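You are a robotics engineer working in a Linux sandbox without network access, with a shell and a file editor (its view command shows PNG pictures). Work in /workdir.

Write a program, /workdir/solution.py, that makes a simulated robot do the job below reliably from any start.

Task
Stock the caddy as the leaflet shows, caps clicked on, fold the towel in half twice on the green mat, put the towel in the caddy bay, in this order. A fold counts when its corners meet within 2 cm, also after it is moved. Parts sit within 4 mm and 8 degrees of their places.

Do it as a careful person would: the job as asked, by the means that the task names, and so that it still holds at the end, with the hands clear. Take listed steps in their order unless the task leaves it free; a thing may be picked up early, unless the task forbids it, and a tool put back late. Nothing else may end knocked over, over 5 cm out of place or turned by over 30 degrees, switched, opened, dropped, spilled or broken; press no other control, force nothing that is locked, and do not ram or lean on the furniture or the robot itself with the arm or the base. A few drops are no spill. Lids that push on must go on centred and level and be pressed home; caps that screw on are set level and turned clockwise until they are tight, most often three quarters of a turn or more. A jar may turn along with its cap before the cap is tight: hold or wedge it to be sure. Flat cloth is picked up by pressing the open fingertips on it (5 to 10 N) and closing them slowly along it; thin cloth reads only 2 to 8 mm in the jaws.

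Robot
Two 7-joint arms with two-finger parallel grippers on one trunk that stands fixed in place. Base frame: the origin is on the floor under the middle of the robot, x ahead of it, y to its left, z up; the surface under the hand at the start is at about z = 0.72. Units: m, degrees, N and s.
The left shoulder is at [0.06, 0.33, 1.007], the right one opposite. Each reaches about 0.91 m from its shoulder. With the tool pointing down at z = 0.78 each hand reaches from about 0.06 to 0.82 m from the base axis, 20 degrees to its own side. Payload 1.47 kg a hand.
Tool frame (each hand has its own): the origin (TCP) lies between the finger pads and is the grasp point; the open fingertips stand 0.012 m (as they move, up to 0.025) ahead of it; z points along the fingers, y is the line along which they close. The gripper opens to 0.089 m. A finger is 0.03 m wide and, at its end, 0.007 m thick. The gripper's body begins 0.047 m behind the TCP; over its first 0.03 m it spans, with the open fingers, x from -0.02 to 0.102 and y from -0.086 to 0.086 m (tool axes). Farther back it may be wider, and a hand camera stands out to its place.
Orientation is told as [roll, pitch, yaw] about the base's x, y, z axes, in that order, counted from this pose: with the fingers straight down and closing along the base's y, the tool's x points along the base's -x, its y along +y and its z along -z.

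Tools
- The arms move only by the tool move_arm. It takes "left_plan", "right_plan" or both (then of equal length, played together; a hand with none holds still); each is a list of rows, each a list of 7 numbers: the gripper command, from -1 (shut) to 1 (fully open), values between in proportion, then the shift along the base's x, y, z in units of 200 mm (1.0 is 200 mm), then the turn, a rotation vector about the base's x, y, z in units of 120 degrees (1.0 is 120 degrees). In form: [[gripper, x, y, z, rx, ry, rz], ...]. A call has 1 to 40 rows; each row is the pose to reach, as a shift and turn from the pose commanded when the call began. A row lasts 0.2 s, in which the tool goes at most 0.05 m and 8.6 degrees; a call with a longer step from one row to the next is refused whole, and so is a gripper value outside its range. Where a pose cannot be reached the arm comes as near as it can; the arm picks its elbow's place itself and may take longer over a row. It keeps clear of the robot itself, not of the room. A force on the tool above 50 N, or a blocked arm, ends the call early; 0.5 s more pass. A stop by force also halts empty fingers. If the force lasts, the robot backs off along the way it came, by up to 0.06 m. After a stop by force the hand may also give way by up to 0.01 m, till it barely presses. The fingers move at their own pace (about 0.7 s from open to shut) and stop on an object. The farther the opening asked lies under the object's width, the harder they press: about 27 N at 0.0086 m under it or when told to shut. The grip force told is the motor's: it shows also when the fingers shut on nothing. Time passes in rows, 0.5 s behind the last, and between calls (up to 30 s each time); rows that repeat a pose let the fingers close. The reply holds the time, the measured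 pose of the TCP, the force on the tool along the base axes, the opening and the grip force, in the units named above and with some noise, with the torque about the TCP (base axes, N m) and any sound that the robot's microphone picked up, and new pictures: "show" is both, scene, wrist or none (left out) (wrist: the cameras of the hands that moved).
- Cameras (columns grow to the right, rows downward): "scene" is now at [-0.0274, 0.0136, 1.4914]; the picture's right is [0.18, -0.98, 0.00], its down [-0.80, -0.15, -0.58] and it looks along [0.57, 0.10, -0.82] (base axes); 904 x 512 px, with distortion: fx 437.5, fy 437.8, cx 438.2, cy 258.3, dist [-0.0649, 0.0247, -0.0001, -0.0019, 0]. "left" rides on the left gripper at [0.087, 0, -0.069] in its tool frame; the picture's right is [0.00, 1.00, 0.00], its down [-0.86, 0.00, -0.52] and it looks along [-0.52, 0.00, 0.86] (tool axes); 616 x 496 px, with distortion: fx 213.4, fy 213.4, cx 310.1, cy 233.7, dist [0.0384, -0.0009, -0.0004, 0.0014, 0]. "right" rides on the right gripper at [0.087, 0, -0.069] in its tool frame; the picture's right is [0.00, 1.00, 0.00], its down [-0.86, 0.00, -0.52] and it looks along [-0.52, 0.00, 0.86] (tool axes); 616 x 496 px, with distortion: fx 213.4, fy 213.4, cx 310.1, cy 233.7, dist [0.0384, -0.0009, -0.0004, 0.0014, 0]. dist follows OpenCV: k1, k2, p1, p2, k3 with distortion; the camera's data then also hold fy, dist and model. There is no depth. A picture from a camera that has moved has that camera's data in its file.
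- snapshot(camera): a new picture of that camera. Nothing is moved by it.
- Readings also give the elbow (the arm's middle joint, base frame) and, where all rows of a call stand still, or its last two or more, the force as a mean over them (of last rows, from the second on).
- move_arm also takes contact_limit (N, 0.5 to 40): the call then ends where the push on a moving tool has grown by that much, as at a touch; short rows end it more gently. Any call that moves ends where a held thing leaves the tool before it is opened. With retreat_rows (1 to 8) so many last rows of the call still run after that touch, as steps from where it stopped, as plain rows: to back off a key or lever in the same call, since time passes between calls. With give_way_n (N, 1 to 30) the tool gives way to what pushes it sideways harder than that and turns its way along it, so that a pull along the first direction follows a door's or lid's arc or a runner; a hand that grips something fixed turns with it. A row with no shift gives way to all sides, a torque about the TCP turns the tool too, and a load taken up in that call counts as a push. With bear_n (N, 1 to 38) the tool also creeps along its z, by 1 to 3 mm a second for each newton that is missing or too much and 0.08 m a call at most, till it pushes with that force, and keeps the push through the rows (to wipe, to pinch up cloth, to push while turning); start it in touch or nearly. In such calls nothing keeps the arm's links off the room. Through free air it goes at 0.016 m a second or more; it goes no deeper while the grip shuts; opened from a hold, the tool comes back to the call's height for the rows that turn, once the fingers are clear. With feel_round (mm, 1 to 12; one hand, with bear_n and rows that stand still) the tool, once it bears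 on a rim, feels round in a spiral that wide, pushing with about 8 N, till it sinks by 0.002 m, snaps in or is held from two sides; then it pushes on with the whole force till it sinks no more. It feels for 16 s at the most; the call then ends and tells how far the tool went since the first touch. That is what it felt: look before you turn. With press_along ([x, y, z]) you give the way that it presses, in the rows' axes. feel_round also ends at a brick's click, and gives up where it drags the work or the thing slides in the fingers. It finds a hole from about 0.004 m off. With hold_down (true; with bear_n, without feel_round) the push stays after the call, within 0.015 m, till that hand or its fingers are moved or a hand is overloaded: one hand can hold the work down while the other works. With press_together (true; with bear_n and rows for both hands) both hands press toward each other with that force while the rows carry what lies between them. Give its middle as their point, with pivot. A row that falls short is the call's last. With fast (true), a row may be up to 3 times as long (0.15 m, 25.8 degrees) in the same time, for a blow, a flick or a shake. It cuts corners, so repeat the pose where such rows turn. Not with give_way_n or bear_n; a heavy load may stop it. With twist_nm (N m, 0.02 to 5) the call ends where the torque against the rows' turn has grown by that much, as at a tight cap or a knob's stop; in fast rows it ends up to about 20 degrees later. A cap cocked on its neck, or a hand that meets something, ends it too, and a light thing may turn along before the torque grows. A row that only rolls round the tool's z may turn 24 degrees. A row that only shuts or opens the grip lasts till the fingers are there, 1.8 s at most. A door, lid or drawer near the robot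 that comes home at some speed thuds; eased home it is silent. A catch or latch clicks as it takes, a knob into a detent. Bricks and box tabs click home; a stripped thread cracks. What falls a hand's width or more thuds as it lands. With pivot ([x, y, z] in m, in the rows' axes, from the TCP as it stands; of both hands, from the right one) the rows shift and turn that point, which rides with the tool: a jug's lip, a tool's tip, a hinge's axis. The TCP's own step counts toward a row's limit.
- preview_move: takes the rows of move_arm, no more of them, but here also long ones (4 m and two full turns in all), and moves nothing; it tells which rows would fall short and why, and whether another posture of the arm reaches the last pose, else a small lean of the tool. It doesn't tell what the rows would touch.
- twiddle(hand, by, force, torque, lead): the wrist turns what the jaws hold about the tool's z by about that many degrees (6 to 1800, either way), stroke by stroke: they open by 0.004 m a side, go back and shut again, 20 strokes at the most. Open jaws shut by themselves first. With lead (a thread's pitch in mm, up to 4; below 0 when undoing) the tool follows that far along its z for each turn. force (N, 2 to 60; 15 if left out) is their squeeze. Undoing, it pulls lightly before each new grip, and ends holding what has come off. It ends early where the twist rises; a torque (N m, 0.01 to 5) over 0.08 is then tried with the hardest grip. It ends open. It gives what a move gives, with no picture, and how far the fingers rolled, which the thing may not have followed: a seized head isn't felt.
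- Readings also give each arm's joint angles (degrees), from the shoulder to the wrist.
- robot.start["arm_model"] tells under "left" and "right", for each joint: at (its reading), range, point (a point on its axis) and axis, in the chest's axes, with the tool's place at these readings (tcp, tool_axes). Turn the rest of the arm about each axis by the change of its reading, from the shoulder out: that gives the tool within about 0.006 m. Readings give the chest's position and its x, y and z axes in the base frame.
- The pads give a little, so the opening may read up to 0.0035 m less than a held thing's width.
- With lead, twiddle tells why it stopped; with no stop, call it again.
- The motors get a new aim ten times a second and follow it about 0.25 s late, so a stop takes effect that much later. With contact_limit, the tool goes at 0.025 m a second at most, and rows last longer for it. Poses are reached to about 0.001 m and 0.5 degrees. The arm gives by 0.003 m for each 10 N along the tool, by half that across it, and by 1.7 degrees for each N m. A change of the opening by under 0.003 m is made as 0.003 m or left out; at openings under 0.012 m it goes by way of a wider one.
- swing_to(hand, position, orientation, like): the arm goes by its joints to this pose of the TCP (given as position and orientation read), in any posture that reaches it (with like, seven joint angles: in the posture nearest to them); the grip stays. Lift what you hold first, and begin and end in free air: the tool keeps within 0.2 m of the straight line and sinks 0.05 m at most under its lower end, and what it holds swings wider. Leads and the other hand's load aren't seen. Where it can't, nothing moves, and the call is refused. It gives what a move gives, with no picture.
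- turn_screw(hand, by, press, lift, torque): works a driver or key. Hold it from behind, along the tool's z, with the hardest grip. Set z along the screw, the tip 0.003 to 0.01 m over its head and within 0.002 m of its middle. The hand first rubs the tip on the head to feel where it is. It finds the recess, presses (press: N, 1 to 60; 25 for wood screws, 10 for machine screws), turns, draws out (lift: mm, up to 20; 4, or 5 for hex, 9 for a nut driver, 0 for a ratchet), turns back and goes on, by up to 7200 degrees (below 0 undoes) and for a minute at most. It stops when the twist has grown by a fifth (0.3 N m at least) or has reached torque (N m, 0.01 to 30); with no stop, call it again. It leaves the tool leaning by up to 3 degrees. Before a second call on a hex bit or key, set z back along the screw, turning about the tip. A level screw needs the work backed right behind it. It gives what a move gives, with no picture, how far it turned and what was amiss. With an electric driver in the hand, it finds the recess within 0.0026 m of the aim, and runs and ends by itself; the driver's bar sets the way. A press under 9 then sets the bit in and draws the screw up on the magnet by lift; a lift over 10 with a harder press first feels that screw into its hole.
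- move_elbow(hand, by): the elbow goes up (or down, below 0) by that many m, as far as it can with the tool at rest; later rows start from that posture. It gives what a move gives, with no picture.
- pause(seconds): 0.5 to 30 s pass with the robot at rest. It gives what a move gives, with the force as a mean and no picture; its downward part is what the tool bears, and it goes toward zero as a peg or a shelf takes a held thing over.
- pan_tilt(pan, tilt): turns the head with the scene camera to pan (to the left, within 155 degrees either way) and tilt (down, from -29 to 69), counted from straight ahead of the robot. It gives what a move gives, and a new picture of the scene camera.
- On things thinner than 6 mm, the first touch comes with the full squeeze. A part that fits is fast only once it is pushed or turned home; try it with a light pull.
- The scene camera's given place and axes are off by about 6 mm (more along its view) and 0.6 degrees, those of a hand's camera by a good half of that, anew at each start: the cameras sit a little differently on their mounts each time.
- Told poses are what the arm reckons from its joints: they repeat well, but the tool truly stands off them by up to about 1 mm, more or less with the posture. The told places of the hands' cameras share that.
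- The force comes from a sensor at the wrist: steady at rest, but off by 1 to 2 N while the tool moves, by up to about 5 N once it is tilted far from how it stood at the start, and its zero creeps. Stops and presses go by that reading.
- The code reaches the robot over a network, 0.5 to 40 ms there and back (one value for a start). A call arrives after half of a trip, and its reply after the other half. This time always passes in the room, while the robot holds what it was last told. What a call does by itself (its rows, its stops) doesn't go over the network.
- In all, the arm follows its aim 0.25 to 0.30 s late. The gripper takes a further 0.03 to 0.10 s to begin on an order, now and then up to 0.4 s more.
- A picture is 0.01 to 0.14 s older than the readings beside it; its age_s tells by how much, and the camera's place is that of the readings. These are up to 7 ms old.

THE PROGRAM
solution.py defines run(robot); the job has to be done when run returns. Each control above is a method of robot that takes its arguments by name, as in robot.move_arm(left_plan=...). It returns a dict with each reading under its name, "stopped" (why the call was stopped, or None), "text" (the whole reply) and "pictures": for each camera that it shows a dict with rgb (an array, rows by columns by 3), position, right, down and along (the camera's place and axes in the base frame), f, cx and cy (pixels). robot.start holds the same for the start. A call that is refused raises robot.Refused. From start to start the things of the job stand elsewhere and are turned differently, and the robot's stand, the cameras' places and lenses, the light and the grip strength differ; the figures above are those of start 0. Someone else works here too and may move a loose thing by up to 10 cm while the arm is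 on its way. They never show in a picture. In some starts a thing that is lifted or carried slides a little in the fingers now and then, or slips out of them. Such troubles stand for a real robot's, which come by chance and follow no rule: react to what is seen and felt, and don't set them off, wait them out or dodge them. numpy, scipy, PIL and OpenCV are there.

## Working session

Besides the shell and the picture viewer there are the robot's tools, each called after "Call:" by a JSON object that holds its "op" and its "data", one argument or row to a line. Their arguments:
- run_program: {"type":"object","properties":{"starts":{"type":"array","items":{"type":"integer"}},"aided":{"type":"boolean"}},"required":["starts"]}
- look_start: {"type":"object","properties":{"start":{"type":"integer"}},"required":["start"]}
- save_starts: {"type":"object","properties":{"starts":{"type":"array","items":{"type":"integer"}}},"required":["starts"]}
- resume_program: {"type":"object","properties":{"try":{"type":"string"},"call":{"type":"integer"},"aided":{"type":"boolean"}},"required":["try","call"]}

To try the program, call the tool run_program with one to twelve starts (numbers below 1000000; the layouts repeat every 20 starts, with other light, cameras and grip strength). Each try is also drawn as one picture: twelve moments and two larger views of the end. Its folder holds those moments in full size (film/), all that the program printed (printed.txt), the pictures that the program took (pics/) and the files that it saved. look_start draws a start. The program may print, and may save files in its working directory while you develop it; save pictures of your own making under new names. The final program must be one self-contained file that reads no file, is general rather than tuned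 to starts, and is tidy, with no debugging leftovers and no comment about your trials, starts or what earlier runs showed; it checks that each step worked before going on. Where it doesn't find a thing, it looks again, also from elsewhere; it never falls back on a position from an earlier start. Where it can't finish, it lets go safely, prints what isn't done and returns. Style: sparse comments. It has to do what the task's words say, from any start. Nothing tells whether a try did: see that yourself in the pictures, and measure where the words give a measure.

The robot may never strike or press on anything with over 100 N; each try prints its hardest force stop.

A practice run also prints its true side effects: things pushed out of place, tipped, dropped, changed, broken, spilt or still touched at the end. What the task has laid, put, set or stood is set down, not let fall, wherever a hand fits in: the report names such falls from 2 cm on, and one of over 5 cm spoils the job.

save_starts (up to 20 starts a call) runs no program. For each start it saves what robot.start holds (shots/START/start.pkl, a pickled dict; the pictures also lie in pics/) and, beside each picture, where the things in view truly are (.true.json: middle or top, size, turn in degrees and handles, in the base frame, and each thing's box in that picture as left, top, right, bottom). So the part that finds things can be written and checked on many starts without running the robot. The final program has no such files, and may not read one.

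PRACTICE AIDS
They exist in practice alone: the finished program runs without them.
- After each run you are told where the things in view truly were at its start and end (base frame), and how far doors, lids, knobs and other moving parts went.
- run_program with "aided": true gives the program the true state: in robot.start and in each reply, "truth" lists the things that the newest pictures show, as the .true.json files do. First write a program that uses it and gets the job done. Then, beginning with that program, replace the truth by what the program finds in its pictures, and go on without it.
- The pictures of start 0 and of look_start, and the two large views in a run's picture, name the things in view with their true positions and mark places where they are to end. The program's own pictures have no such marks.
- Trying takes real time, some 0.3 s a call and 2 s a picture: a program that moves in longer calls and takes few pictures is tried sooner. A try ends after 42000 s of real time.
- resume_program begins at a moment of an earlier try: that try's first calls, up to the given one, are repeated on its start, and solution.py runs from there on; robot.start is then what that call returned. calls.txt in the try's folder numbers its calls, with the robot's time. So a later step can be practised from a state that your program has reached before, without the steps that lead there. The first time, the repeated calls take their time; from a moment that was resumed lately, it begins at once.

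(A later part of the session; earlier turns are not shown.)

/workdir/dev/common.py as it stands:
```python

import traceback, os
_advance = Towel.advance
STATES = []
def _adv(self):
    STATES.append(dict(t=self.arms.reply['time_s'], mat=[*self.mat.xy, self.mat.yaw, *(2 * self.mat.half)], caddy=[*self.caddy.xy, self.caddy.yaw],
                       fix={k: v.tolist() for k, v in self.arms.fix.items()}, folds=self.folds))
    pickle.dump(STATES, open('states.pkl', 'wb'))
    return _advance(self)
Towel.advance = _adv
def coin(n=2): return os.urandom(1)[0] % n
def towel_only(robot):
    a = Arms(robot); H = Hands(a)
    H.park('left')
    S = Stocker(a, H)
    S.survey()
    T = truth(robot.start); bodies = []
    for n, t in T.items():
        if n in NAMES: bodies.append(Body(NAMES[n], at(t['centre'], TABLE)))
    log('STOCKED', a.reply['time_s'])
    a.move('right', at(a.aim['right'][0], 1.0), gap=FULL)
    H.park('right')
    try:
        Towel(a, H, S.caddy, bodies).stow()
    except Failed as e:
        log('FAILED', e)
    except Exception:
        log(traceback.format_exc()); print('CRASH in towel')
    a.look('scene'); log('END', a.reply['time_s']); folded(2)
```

View /workdir/tmp/a.png

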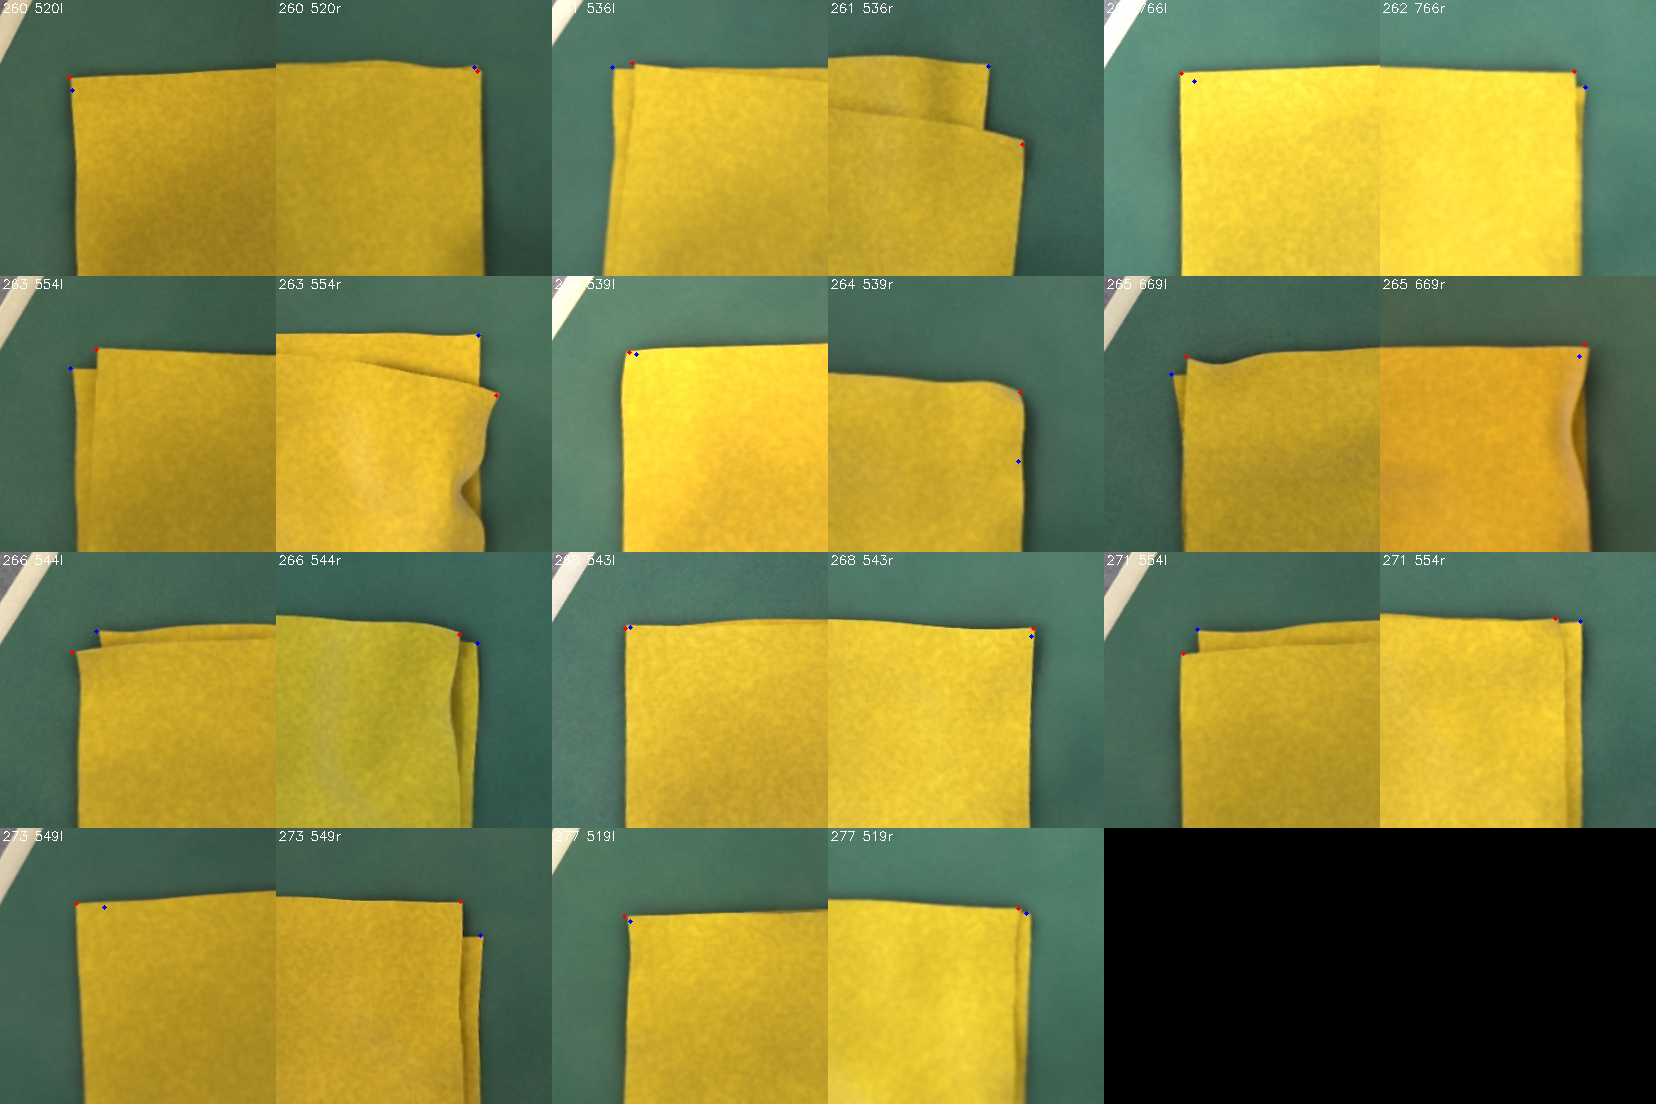

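```bash
cd /workdir; wc -l src/*.py dev/e44.py dev/dbg.py dev/common.py; cat src/00_head.py src/10_motion.py
```

```text
    67 src/00_head.py
   185 src/10_motion.py
   140 src/20_caddy.py
   305 src/30_parts.py
    95 src/35_grips.py
   170 src/40_mat.py
    71 src/50_cloth.py
   449 src/60_towel.py
   433 src/70_stock.py
   113 dev/e44.py
   111 dev/dbg.py
    29 dev/common.py
  2168 total
"""Stock the cleaning caddy, fold the towel twice on the mat and lay it in the caddy's bay."""
import functools
import itertools
import math

import cv2
import numpy as np
from scipy import ndimage, optimize, stats
from scipy.spatial.transform import Rotation as Rot

TABLE = 0.72
MAT = TABLE + 0.002
HANDS = ('left', 'right')
SIDES = {'left': 1, 'right': -1}
FULL = 0.089
TOOL_AT_REST = np.diag([-1.0, 1.0, -1.0])
UP = np.array([0.0, 0.0, 1.0])


class Failed(Exception):
    """The job can't be finished."""


class Missed(Exception):
    """A step went wrong, but can be tried again after a fresh look."""


def unit(v):
    return np.asarray(v, float) / max(np.linalg.norm(v), 1e-12)


def at(xy, z):
    return np.array([xy[0], xy[1], z], float)


def heading(v):
    return math.degrees(math.atan2(v[1], v[0]))


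def toward(angle):
    return np.array([math.cos(math.radians(angle)), math.sin(math.radians(angle))])


def wrap(angle):
    return (angle + 180) % 360 - 180


def turn2(angle):
    c, s = toward(angle)
    return np.array([[c, -s], [s, c]])


def attitude(yaw, pitch=0.0):
    return Rot.from_euler('xyz', [0, pitch, yaw], degrees=True)


def lean(tilt, direction):
    """Rotation that swings the fingers by tilt degrees toward a compass direction."""
    return Rot.from_rotvec(at(toward(direction - 90), 0) * math.radians(tilt))


def split(rot):
    """A hand's rotation as a lean (rotation vector) and a yaw."""
    axis = rot.apply(UP)
    tilt = unit(np.cross(UP, axis)) * math.acos(np.clip(axis[2], -1, 1))
    return tilt, math.degrees((Rot.from_rotvec(-tilt) * rot).as_rotvec()[2])


# ---------------------------------------------------------------- cameras and arms

class View:
    """A picture with its camera; fix is the mounting error (shift, rotation vector), gap the hand's opening."""

    def __init__(self, picture, fix=np.zeros(6), gap=None):
        self.picture, self.fix, self.gap = picture, fix, gap
        self.rgb = picture['rgb']
        axes = np.array([picture['right'], picture['down'], picture['along']], float)
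        self.pos = np.array(picture['position'], float) + fix[:3] @ axes
        self.axes = Rot.from_rotvec(fix[3:]).as_matrix() @ axes
        self.f = np.array([picture['f'], picture.get('fy', picture['f'])], float)
        self.centre = np.array([picture['cx'], picture['cy']], float)
        self.dist = np.array(picture.get('dist', np.zeros(5)), float)

    def with_fix(self, fix):
        return View(self.picture, fix, self.gap)

    def project(self, points):
        q = (np.asarray(points, float) - self.pos) @ self.axes.T
        depth = np.maximum(q[..., 2], 1e-6)
        x, y = np.clip(q[..., 0] / depth, -2.2, 2.2), np.clip(q[..., 1] / depth, -2.2, 2.2)
        k1, k2, p1, p2, k3 = self.dist
        r2 = x * x + y * y
        gain = 1 + r2 * (k1 + r2 * (k2 + r2 * k3))
        return np.stack([x * gain + 2 * p1 * x * y + p2 * (r2 + 2 * x * x),
                         y * gain + 2 * p2 * x * y + p1 * (r2 + 2 * y * y)], -1) * self.f + self.centre

    def rays(self, pixels):
        pixels = np.asarray(pixels, float)
        lens = np.array([[self.f[0], 0, self.centre[0]], [0, self.f[1], self.centre[1]], [0, 0, 1]])
        flat = cv2.undistortPointsIter(pixels.reshape(-1, 1, 2), lens, self.dist, None, None, (3, 20, 1e-9))
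        rays = np.c_[flat.reshape(-1, 2), np.ones(len(flat))] @ self.axes
        return (rays / np.linalg.norm(rays, axis=1)[:, None]).reshape(pixels.shape[:-1] + (3,))

    def on_level(self, pixels, z):
        rays = self.rays(pixels)
        return self.pos + rays * ((z - self.pos[2]) / rays[..., 2])[..., None]

    def sample(self, image, points, outside=0):
        uv = self.project(points).astype(np.float32)
        grid = uv.reshape(-1, uv.shape[-2], 2)
        values = cv2.remap(image, grid, None, cv2.INTER_LINEAR, borderValue=(outside,) * 4)
        return values.reshape(uv.shape[:-1] + image.shape[2:])


class Chain:
    """Kinematics of one arm."""

    def __init__(self, model, chest):
        self.at = np.radians(model['at'])
        self.low, self.high = np.radians(model['range']).T
        self.points = np.array(model['point']) + chest
        self.axes = np.array([unit(a) for a in model['axis']])
        self.skews = np.array([np.cross(np.eye(3), a) for a in self.axes])
        self.tcp = np.array(model['tcp']) + chest
        self.tool = Rot.from_matrix(np.array(model['tool_axes']).T).as_matrix()
        self.shoulder = self.points[0]
        self.side = np.sign(self.shoulder[1])

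    def forward(self, joints):
        rot, shift, points, axes = np.eye(3), np.zeros(3), [], []
        for axis, skew, point, angle in zip(self.axes, self.skews, self.points, joints - self.at):
            points.append(rot @ point + shift)
            axes.append(rot @ axis)
            step = np.eye(3) + math.sin(angle) * skew + (1 - math.cos(angle)) * skew @ skew
            shift = shift + rot @ (point - step @ point)
            rot = rot @ step
        return rot @ self.tcp + shift, rot @ self.tool, np.array(points), np.array(axes)

    def wrist(self, pos, rot):
        return pos + rot.apply([0, 0, 0.245])

    def twist(self, pos, rot):
        """Rough angle of the last joint with the elbow up."""
        return wrap(180 + self.side * (split(rot)[1] - heading(self.wrist(pos, rot) - self.shoulder)))

    def posture(self, pos, rot, elbow=0.0, bent=30.0):
        """Joint angles for a pose with joint 3 held at elbow degrees, or None."""
        first = -self.side * heading(self.wrist(pos, rot) - self.shoulder)
        joints = np.radians([first - 0.8 * elbow, 30, elbow, 85, 0, 60, self.twist(pos, rot)])
        aim, free = rot.as_matrix() @ TOOL_AT_REST, [0, 1, 3, 4, 5, 6]
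        for _ in range(30):
            tcp, tool, points, axes = self.forward(joints)
            error = np.r_[pos - tcp, 0.3 * cv2.Rodrigues(aim @ tool.T)[0].ravel()]
            if np.linalg.norm(error) < 3e-4:
                joints = np.degrees(joints)
                joints[6] = wrap(joints[6])
                inside = np.all((joints > np.degrees(self.low) + 6) & (joints < np.degrees(self.high) - 6))
                return joints if inside and joints[3] > bent else None
            jacobian = np.c_[np.cross(axes, tcp - points), 0.3 * axes].T[:, free]
            step = jacobian.T @ np.linalg.solve(jacobian @ jacobian.T + 1e-4 * np.eye(6), error)
            joints[free] += step * min(1, 0.5 / np.abs(step).max())
        return None


class Arms:
    """Absolute moves on top of the robot's relative rows."""

    def __init__(self, robot):
        self.robot = robot
        self.reply = robot.start
        chest = np.array(self.reply['chest position'])
        self.chain = {h: Chain(robot.start['arm_model'][h], chest) for h in HANDS}
        self.gap = {h: FULL for h in HANDS}
        self.aim = {h: self.pose(h) for h in HANDS}
        self.fix = {name: np.zeros(6) for name in (*HANDS, 'scene')}
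        self.short = False
        self.snaps = 0

    def pose(self, hand):
        return (np.array(self.reply[hand + '_position'], float),
                Rot.from_euler('xyz', self.reply[hand + '_orientation'], degrees=True))

    def force(self, hand):
        return np.array(self.reply[hand + '_force'], float)

    def opening(self, hand):
        return self.reply[hand + '_opening']

    def look(self, camera):
        picture = self.robot.snapshot(camera=camera)['pictures'][camera]
        return View(picture, self.fix[camera], self.opening(camera) if camera in HANDS else None)

    def line(self, hand, pos=None, rot=None, gap=None, step=0.045, count=None, start=None):
        """Rows (position, rotation, gap) along a straight line, turning the way the wrist can."""
        pos0, rot0 = start[:2] if start else self.aim[hand]
        pos = pos0 if pos is None else np.array(pos, float)
        rot = rot0 if rot is None else rot
        gap = (start[2] if start else self.gap[hand]) if gap is None else gap
        (tilt0, yaw0), (tilt, yaw) = split(rot0), split(rot)
        chain = self.chain[hand]
        wanted = chain.side * (chain.twist(pos, rot) - chain.twist(pos0, rot0))
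        turn = wrap(yaw - yaw0)
        if abs(turn) > 5:
            turn = wanted + wrap(turn - wanted)
        angle = math.hypot(turn, math.degrees(np.linalg.norm(tilt - tilt0)))
        count = max(count or 1, math.ceil(np.linalg.norm(pos - pos0) / step), math.ceil(angle / 7.5))
        return [(pos0 + (pos - pos0) * t, Rot.from_rotvec(tilt0 + (tilt - tilt0) * t) * attitude(yaw0 + turn * t), gap)
                for t in np.arange(1, count + 1) / count]

    def play(self, ways, **options):
        """Run the rows of one or both hands; True if all of them ran."""
        count = max(len(way) for way in ways.values())
        ways = {h: list(way) + [way[-1]] * (count - len(way)) for h, way in ways.items()}
        first = 0
        while first < count:
            plans = {h: [[min(1.0, 2 * gap / FULL - 1), *((pos - self.aim[h][0]) / 0.2),
                          *(np.degrees((rot * self.aim[h][1].inv()).as_rotvec()) / 120)]
                         for pos, rot, gap in way[first:first + 40]] for h, way in ways.items()}
            size = min(next((i for i, row in enumerate(plan) if np.linalg.norm(row[4:]) > 1.4), len(plan))
                       for plan in plans.values())
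            self.reply = self.robot.move_arm(
                **{h + '_plan': np.array(plan[:size]).tolist() for h, plan in plans.items()}, **options)
            first += size
            self.short = 'out of reach' in self.reply['text']
            self.snaps += 'snap' in self.reply['text'] or 'click' in self.reply['text']
            astray = self.short or bool(self.reply['stopped'])
            for h, way in ways.items():
                pos, rot, self.gap[h] = way[first - 1]
                drifted = np.linalg.norm(self.force(h)) < 2 and np.linalg.norm(self.pose(h)[0] - pos) > 0.002
                self.aim[h] = self.pose(h) if astray or drifted or 'bear_n' in options else (pos, rot)
            if astray:
                return False
        return True

    def move(self, hand, pos=None, rot=None, gap=None, step=0.045, count=None, **options):
        return self.play({hand: self.line(hand, pos, rot, gap, step, count)}, **options)

    def swing(self, hand, pos, rot):
        """Go by the joints to a pose in free air, in a known posture."""
        postures = (self.chain[hand].posture(pos, rot, elbow) for elbow in (0, -20, 20))
        joints = next((joints for joints in postures if joints is not None), None)
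        if joints is None:
            return False
        try:
            self.reply = self.robot.swing_to(hand=hand, position=[float(v) for v in pos], like=joints.tolist(),
                                             orientation=rot.as_euler('xyz', degrees=True).tolist())
        except self.robot.Refused:
            return False
        arrived = np.linalg.norm(self.pose(hand)[0] - pos) < 0.004 and not self.reply['stopped']
        self.aim[hand] = (np.array(pos, float), rot) if arrived else self.pose(hand)
        return arrived
```

```bash
cd /workdir; cat src/40_mat.py src/50_cloth.py
```

```text
# ---------------------------------------------------------------- the mat and the towel in pictures

class Mat:
    def __init__(self, x, y, yaw, depth, width):
        self.xy, self.yaw, self.half = np.array([x, y], float), float(yaw), np.array([depth, width]) / 2

    def world(self, uv):
        return self.xy + np.asarray(uv, float) @ turn2(self.yaw).T

    def local(self, xy):
        return (np.asarray(xy, float) - self.xy) @ turn2(self.yaw)


def channels(view):
    return cv2.split(cv2.GaussianBlur(view.rgb.astype(np.float32), (0, 0), 0.7) + 1)


def green_map(view):
    r, g, b = channels(view)
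    return ramp(g / r, 1.15, 1.3) * ramp(g / b, 0.9, 1.0) * ramp(g, 15, 25)


def yellow_map(view):
    r, g, b = channels(view)
    return ramp(b / np.minimum(r, g), 0.62, 0.42) * ramp(g / r, 1.3, 1.15) * ramp(g / r, 0.55, 0.62) * ramp(g, 20, 30)


def largest_patch(mask):
    labels, count = ndimage.label(mask)
    return labels == 1 + np.bincount(labels.ravel(), minlength=2)[1:].argmax() if count else mask


def spot_mat(view):
    """The mat's rough place in a picture of the table, or None."""
    grid = level_grid((0.6, 0.2), (0.4, 0.6), 0.004, MAT)
    green = largest_patch(ndimage.binary_opening(view.sample(green_map(view), grid) > 0.5, iterations=3))
    if green.sum() * 0.004 ** 2 < 0.05:
        return None
    centre, size, angle = cv2.minAreaRect(grid[green][:, :2].astype(np.float32))
    quarter = round(angle / 90)
    return Mat(*centre, angle - 90 * quarter, *(size[::-1] if quarter % 2 else size))


def mat_rims(view, mat, reach):
    """Pixels on the mat's edges, each with its edge's outward normal in the mat's axes."""
    grey, green = log_grey(view), green_map(view)
    offsets = np.linspace(-reach, reach, 25)
    pixels, normals = [], []
    for normal in np.array([(1, 0), (0, 1), (-1, 0), (0, -1)]):
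        line = (normal + np.linspace(-0.95, 0.95, 40)[:, None] * normal[::-1]) * mat.half
        inner, outer = (view.sample(grey, lifted(mat.world(line[:, None] + (offsets + d)[:, None] * normal), MAT), 9)
                        for d in (-0.001, 0.001))
        offset, strength = peak_offsets(np.exp(outer) - np.exp(inner), offsets)
        rim = line + offset[:, None] * normal
        keep = (strength > 12) & (outer.max(1) < 8) & (view.sample(green, lifted(mat.world(rim - 0.006 * normal), MAT)) > 0.5)
        rim = view.project(lifted(mat.world(rim), MAT))
        keep &= in_sight(view, rim)
        pixels.append(rim[keep])
        normals.append(np.tile(normal, (keep.sum(), 1)))
    return np.vstack(pixels), np.vstack(normals)


def fit_mat(views, mat):
    """Refine the mat and the mounting errors of the cameras in views {camera: [view, ...]} together."""
    prior = np.concatenate([[*mat.xy, mat.yaw, *(2 * mat.half)], *(seen[0].fix for seen in views.values())])
    spread = np.array([0.03, 0.03, 5, 0.03, 0.03] + [0.005, 0.005, 0.005, 0.009, 0.009, 0.009] * len(views))

    def unpack(values):
        return Mat(*values[:5]), [view.with_fix(fix) for fix, seen in zip(values[5:].reshape(-1, 6), views.values())
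                                  for view in seen]

    def misfit(values, rims):
        mat, fixed = unpack(values)
        errors = [(mat.local(view.on_level(pixels, MAT)[:, :2]) * normals).sum(1) - np.abs(normals) @ mat.half
                  for view, (pixels, normals) in zip(fixed, rims) if len(pixels)]
        return np.concatenate([*errors, (values - prior) / spread * 0.001])

    state = prior
    for reach in (0.03, 0.012, 0.005, 0.003):
        mat, fixed = unpack(state)
        rims = [mat_rims(view, mat, reach) for view in fixed]
        state = optimize.least_squares(misfit, state, args=(rims,), loss='cauchy', f_scale=reach / 4, x_scale=spread,
                                       max_nfev=15).x
    return Mat(*state[:5]), dict(zip(views, state[5:].reshape(-1, 6)))


def towel_in(view, centre, half, cell, z=MAT + 0.002):
    grid = level_grid(centre, half, cell, z)
    mask = (view.sample(yellow_map(view), grid) > 0.5) & in_sight(view, view.project(grid))
    return Outline(grid[largest_patch(ndimage.binary_opening(mask))][:, :2], cell, view.pos - z * UP)


class Outline:
    """The points of a level that the towel covers, as seen from eye (with its height over that level)."""

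    def __init__(self, points, cell, eye):
        if len(points) * cell ** 2 < 2e-4:
            raise Missed('the towel is not where it was')
        self.points, self.cell, self.eye = points, cell, eye
        self.area = len(points) * cell ** 2

    def near(self, point, radius):
        return self.points[np.linalg.norm(self.points - point, axis=1) < radius]

    def angle(self, tip):
        """The angle that the cloth fills round a point."""
        return 360 * len(self.near(tip, 0.04)) * self.cell ** 2 / (math.pi * 0.04 ** 2)

    def tip(self, inward):
        """The outermost point against a compass direction, and the direction in which the cloth lies from it."""
        points = self.points
        for _ in range(2):
            depth = points @ toward(inward)
            tip = points[depth < depth.min() + 0.004].mean(0)
            tip += toward(inward) * (depth.min() - tip @ toward(inward))
            points = self.near(tip, 0.045)
            inward += np.clip(wrap(heading(points.mean(0) - tip) - inward), -20, 20) if len(points) else 0
        return tip, inward

    def corner(self, outward, window):
        """The corner of the box round the last stretch of cloth toward a compass direction."""
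        axes = turn2(outward - 45)
        coords = self.points @ axes
        return axes @ coords[(coords > coords[coords.sum(1).argmax()] - window).all(1)].max(0)

    def quad(self, axis, thick):
        """The figure of four straight edges that fits a towel so thick, lying roughly along a compass direction."""
        axis += (cv2.minAreaRect(self.points.astype(np.float32))[2] - axis + 45) % 90 - 45
        lines = []
        for normal in (axis + turn for turn in (0, 90, 180, 270)):
            out, along = (self.points @ turn2(normal)).T
            bins = np.linspace(*(along.min() + np.ptp(along) * np.array([0.12, 0.88])), 13)
            rim = [out[(along >= a) & (along < b)].max(initial=out.min()) for a, b in zip(bins, bins[1:])]
            slope, offset = stats.siegelslopes(rim, (bins[1:] + bins[:-1]) / 2)
            offset -= thick * max(0, offset + slope * bins[6] - self.eye[:2] @ toward(normal)) / self.eye[2]
            lines.append((*(toward(normal) - np.clip(slope, -0.5, 0.5) * toward(normal + 90)),
                          offset + (slope - np.clip(slope, -0.5, 0.5)) * bins[6]))
        return Quad(np.array([np.linalg.solve(both[:, :2], both[:, 2]) for both in np.stack([lines, np.roll(lines, -1, 0)], 1)]), self)


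class Quad:
    """Corners in the order front left, back left, back right, front right; the front is along the axis."""

    def __init__(self, corners, outline):
        self.corners, self.outline = corners, outline
        self.sides = np.linalg.norm(corners - np.roll(corners, -1, 0), axis=1)
        self.front, self.back = corners[[0, 3]], corners[[1, 2]]
        self.axis = heading(self.front.mean(0) - self.back.mean(0))

    def fits(self, lengths, widths, most_skew=0.035, most_gap=0.025):
        """Whether it is a rectangle with its sides in these ranges, filled to its corners."""
        skew = np.ptp(np.linalg.norm(self.corners[:2] - self.corners[2:], axis=1))
        gaps = [np.linalg.norm(self.outline.points - corner, axis=1).min() for corner in self.corners]
        filled = self.outline.area / max(cv2.contourArea(self.corners.astype(np.float32)), 1e-6)
        log('   quad', self.corners.round(3).tolist(), 'sides', self.sides.round(3), 'skew %.3f' % skew, 'gaps', np.round(gaps, 3), 'filled %.3f' % filled)
        return (all(low < side < high for side, (low, high) in zip(self.sides, (lengths, widths) * 2))
                and skew < most_skew and max(gaps) < most_gap and abs(filled - 1.02) < 0.08)


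def seam(view, centre, direction):
    """How plainly an edge that lies on more cloth runs in about a compass direction near a point."""
    grey, yellow, best = np.log(view.rgb[..., :2].astype(np.float32).mean(2) + 6), yellow_map(view), 0.0
    for angle in direction + np.arange(-18, 19, 2):
        grid = lifted(centre + level_grid((0, 0), 0.11, 0.0015, 0)[..., :2] @ turn2(angle).T, MAT + 0.003)
        inside = ndimage.minimum_filter(view.sample(yellow, grid) > 0.5, (41, 11), mode='constant')
        shade = ndimage.uniform_filter1d(view.sample(grey, grid), 41, axis=0)
        best = max(best, (np.minimum(np.roll(shade, 2, 1), np.roll(shade, -2, 1)) - shade)[inside].max(initial=0))
    return best


# ---------------------------------------------------------------- fingertip moves

TIP = 0.025
FINGER = 0.015


def gentle(poses):
    return all(np.linalg.norm(b[0] - a[0]) < 0.048 and (b[1] * a[1].inv()).magnitude() < math.radians(8.2)
               for a, b in zip(poses, poses[1:]))


class Hands:
    """Moves of the fingertips. A stance is (tip, nose, pitch, roll): the compass direction of the hand's camera
    side, how far the fingers point that way, and how far to the left of it. The hands lean further where their
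    reach needs it."""

    def __init__(self, arms):
        self.arms = arms
        self.bearing, self.parked = {}, set()

    def tip(self, hand):
        pos, rot = self.arms.aim[hand]
        return pos - rot.apply(UP) * TIP

    def pose(self, hand, tip, nose, pitch, roll=0):
        rot = lean(roll, nose + 90) * attitude(nose + 180, pitch)
        return self.eased(hand, tip + rot.apply(UP) * TIP, rot)

    def eased(self, hand, pos, rot):
        tip = pos - rot.apply(UP) * TIP
        home, axis = self.arms.chain[hand].shoulder - tip, rot.apply(UP)
        far = np.linalg.norm(home)
        least, most = np.arccos(np.clip((far ** 2 + 0.27 ** 2 - np.array([0.3, 0.695]) ** 2) / (2 * far * 0.27), -1, 0.97))
        angle = math.acos(axis @ home / far)
        rot = Rot.from_rotvec(unit(np.cross(home, axis)) * (np.clip(angle, least, most) - angle)) * rot
        return tip + rot.apply(UP) * TIP, rot

    def enter(self, hand, tip, nose, pitch=0):
        arrived = self.arms.swing(hand, *self.pose(hand, np.array(tip, float), nose, pitch))
        if arrived:
            self.bearing[hand] = (nose, pitch, 0)
            self.parked.discard(hand)
        return arrived

    def park(self, hand):
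        if hand not in self.parked and self.enter(hand, [0.3, SIDES[hand] * 0.55, 1.03], 0):
            self.parked.add(hand)
        return hand in self.parked

    def go(self, ways, step=0.04, gap=None, **options):
        """Follow ways {hand: [stance, ...]} of equal length together; a stance may be cut short."""
        arms = self.arms
        rows = {h: [(*arms.aim[h], None)] for h in ways}
        last = {h: (self.tip(h), *self.bearing[h]) for h in ways}
        for goals in zip(*ways.values()):
            goals = {h: (np.array(goal[0], float), *goal[1:], *last[h][len(goal):]) for h, goal in zip(ways, goals)}
            least = max(math.ceil(np.linalg.norm(goals[h][0] - last[h][0]) / step - 1e-6) for h in ways) or 1
            for count in range(least, least + 60):
                legs = {h: [self.pose(h, *(a + (b - a) * t for a, b in zip(last[h], goals[h])))
                            for t in np.arange(1, count + 1) / count] for h in ways}
                if all(gentle(legs[h]) and gentle([self.pose(h, *last[h]), legs[h][0]]) for h in ways):
                    break
            for h in ways:
                if not gentle([rows[h][-1], legs[h][0]]):
                    legs[h] = arms.line(h, *legs[h][0], start=rows[h][-1]) + legs[h][1:]
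                rows[h] += [(*leg[:2], arms.gap[h] if gap is None else gap) for leg in legs[h]]
            last = goals
        self.bearing.update({h: last[h][1:] for h in ways})
        return arms.play({h: rows[h][1:] for h in ways}, **options)
```

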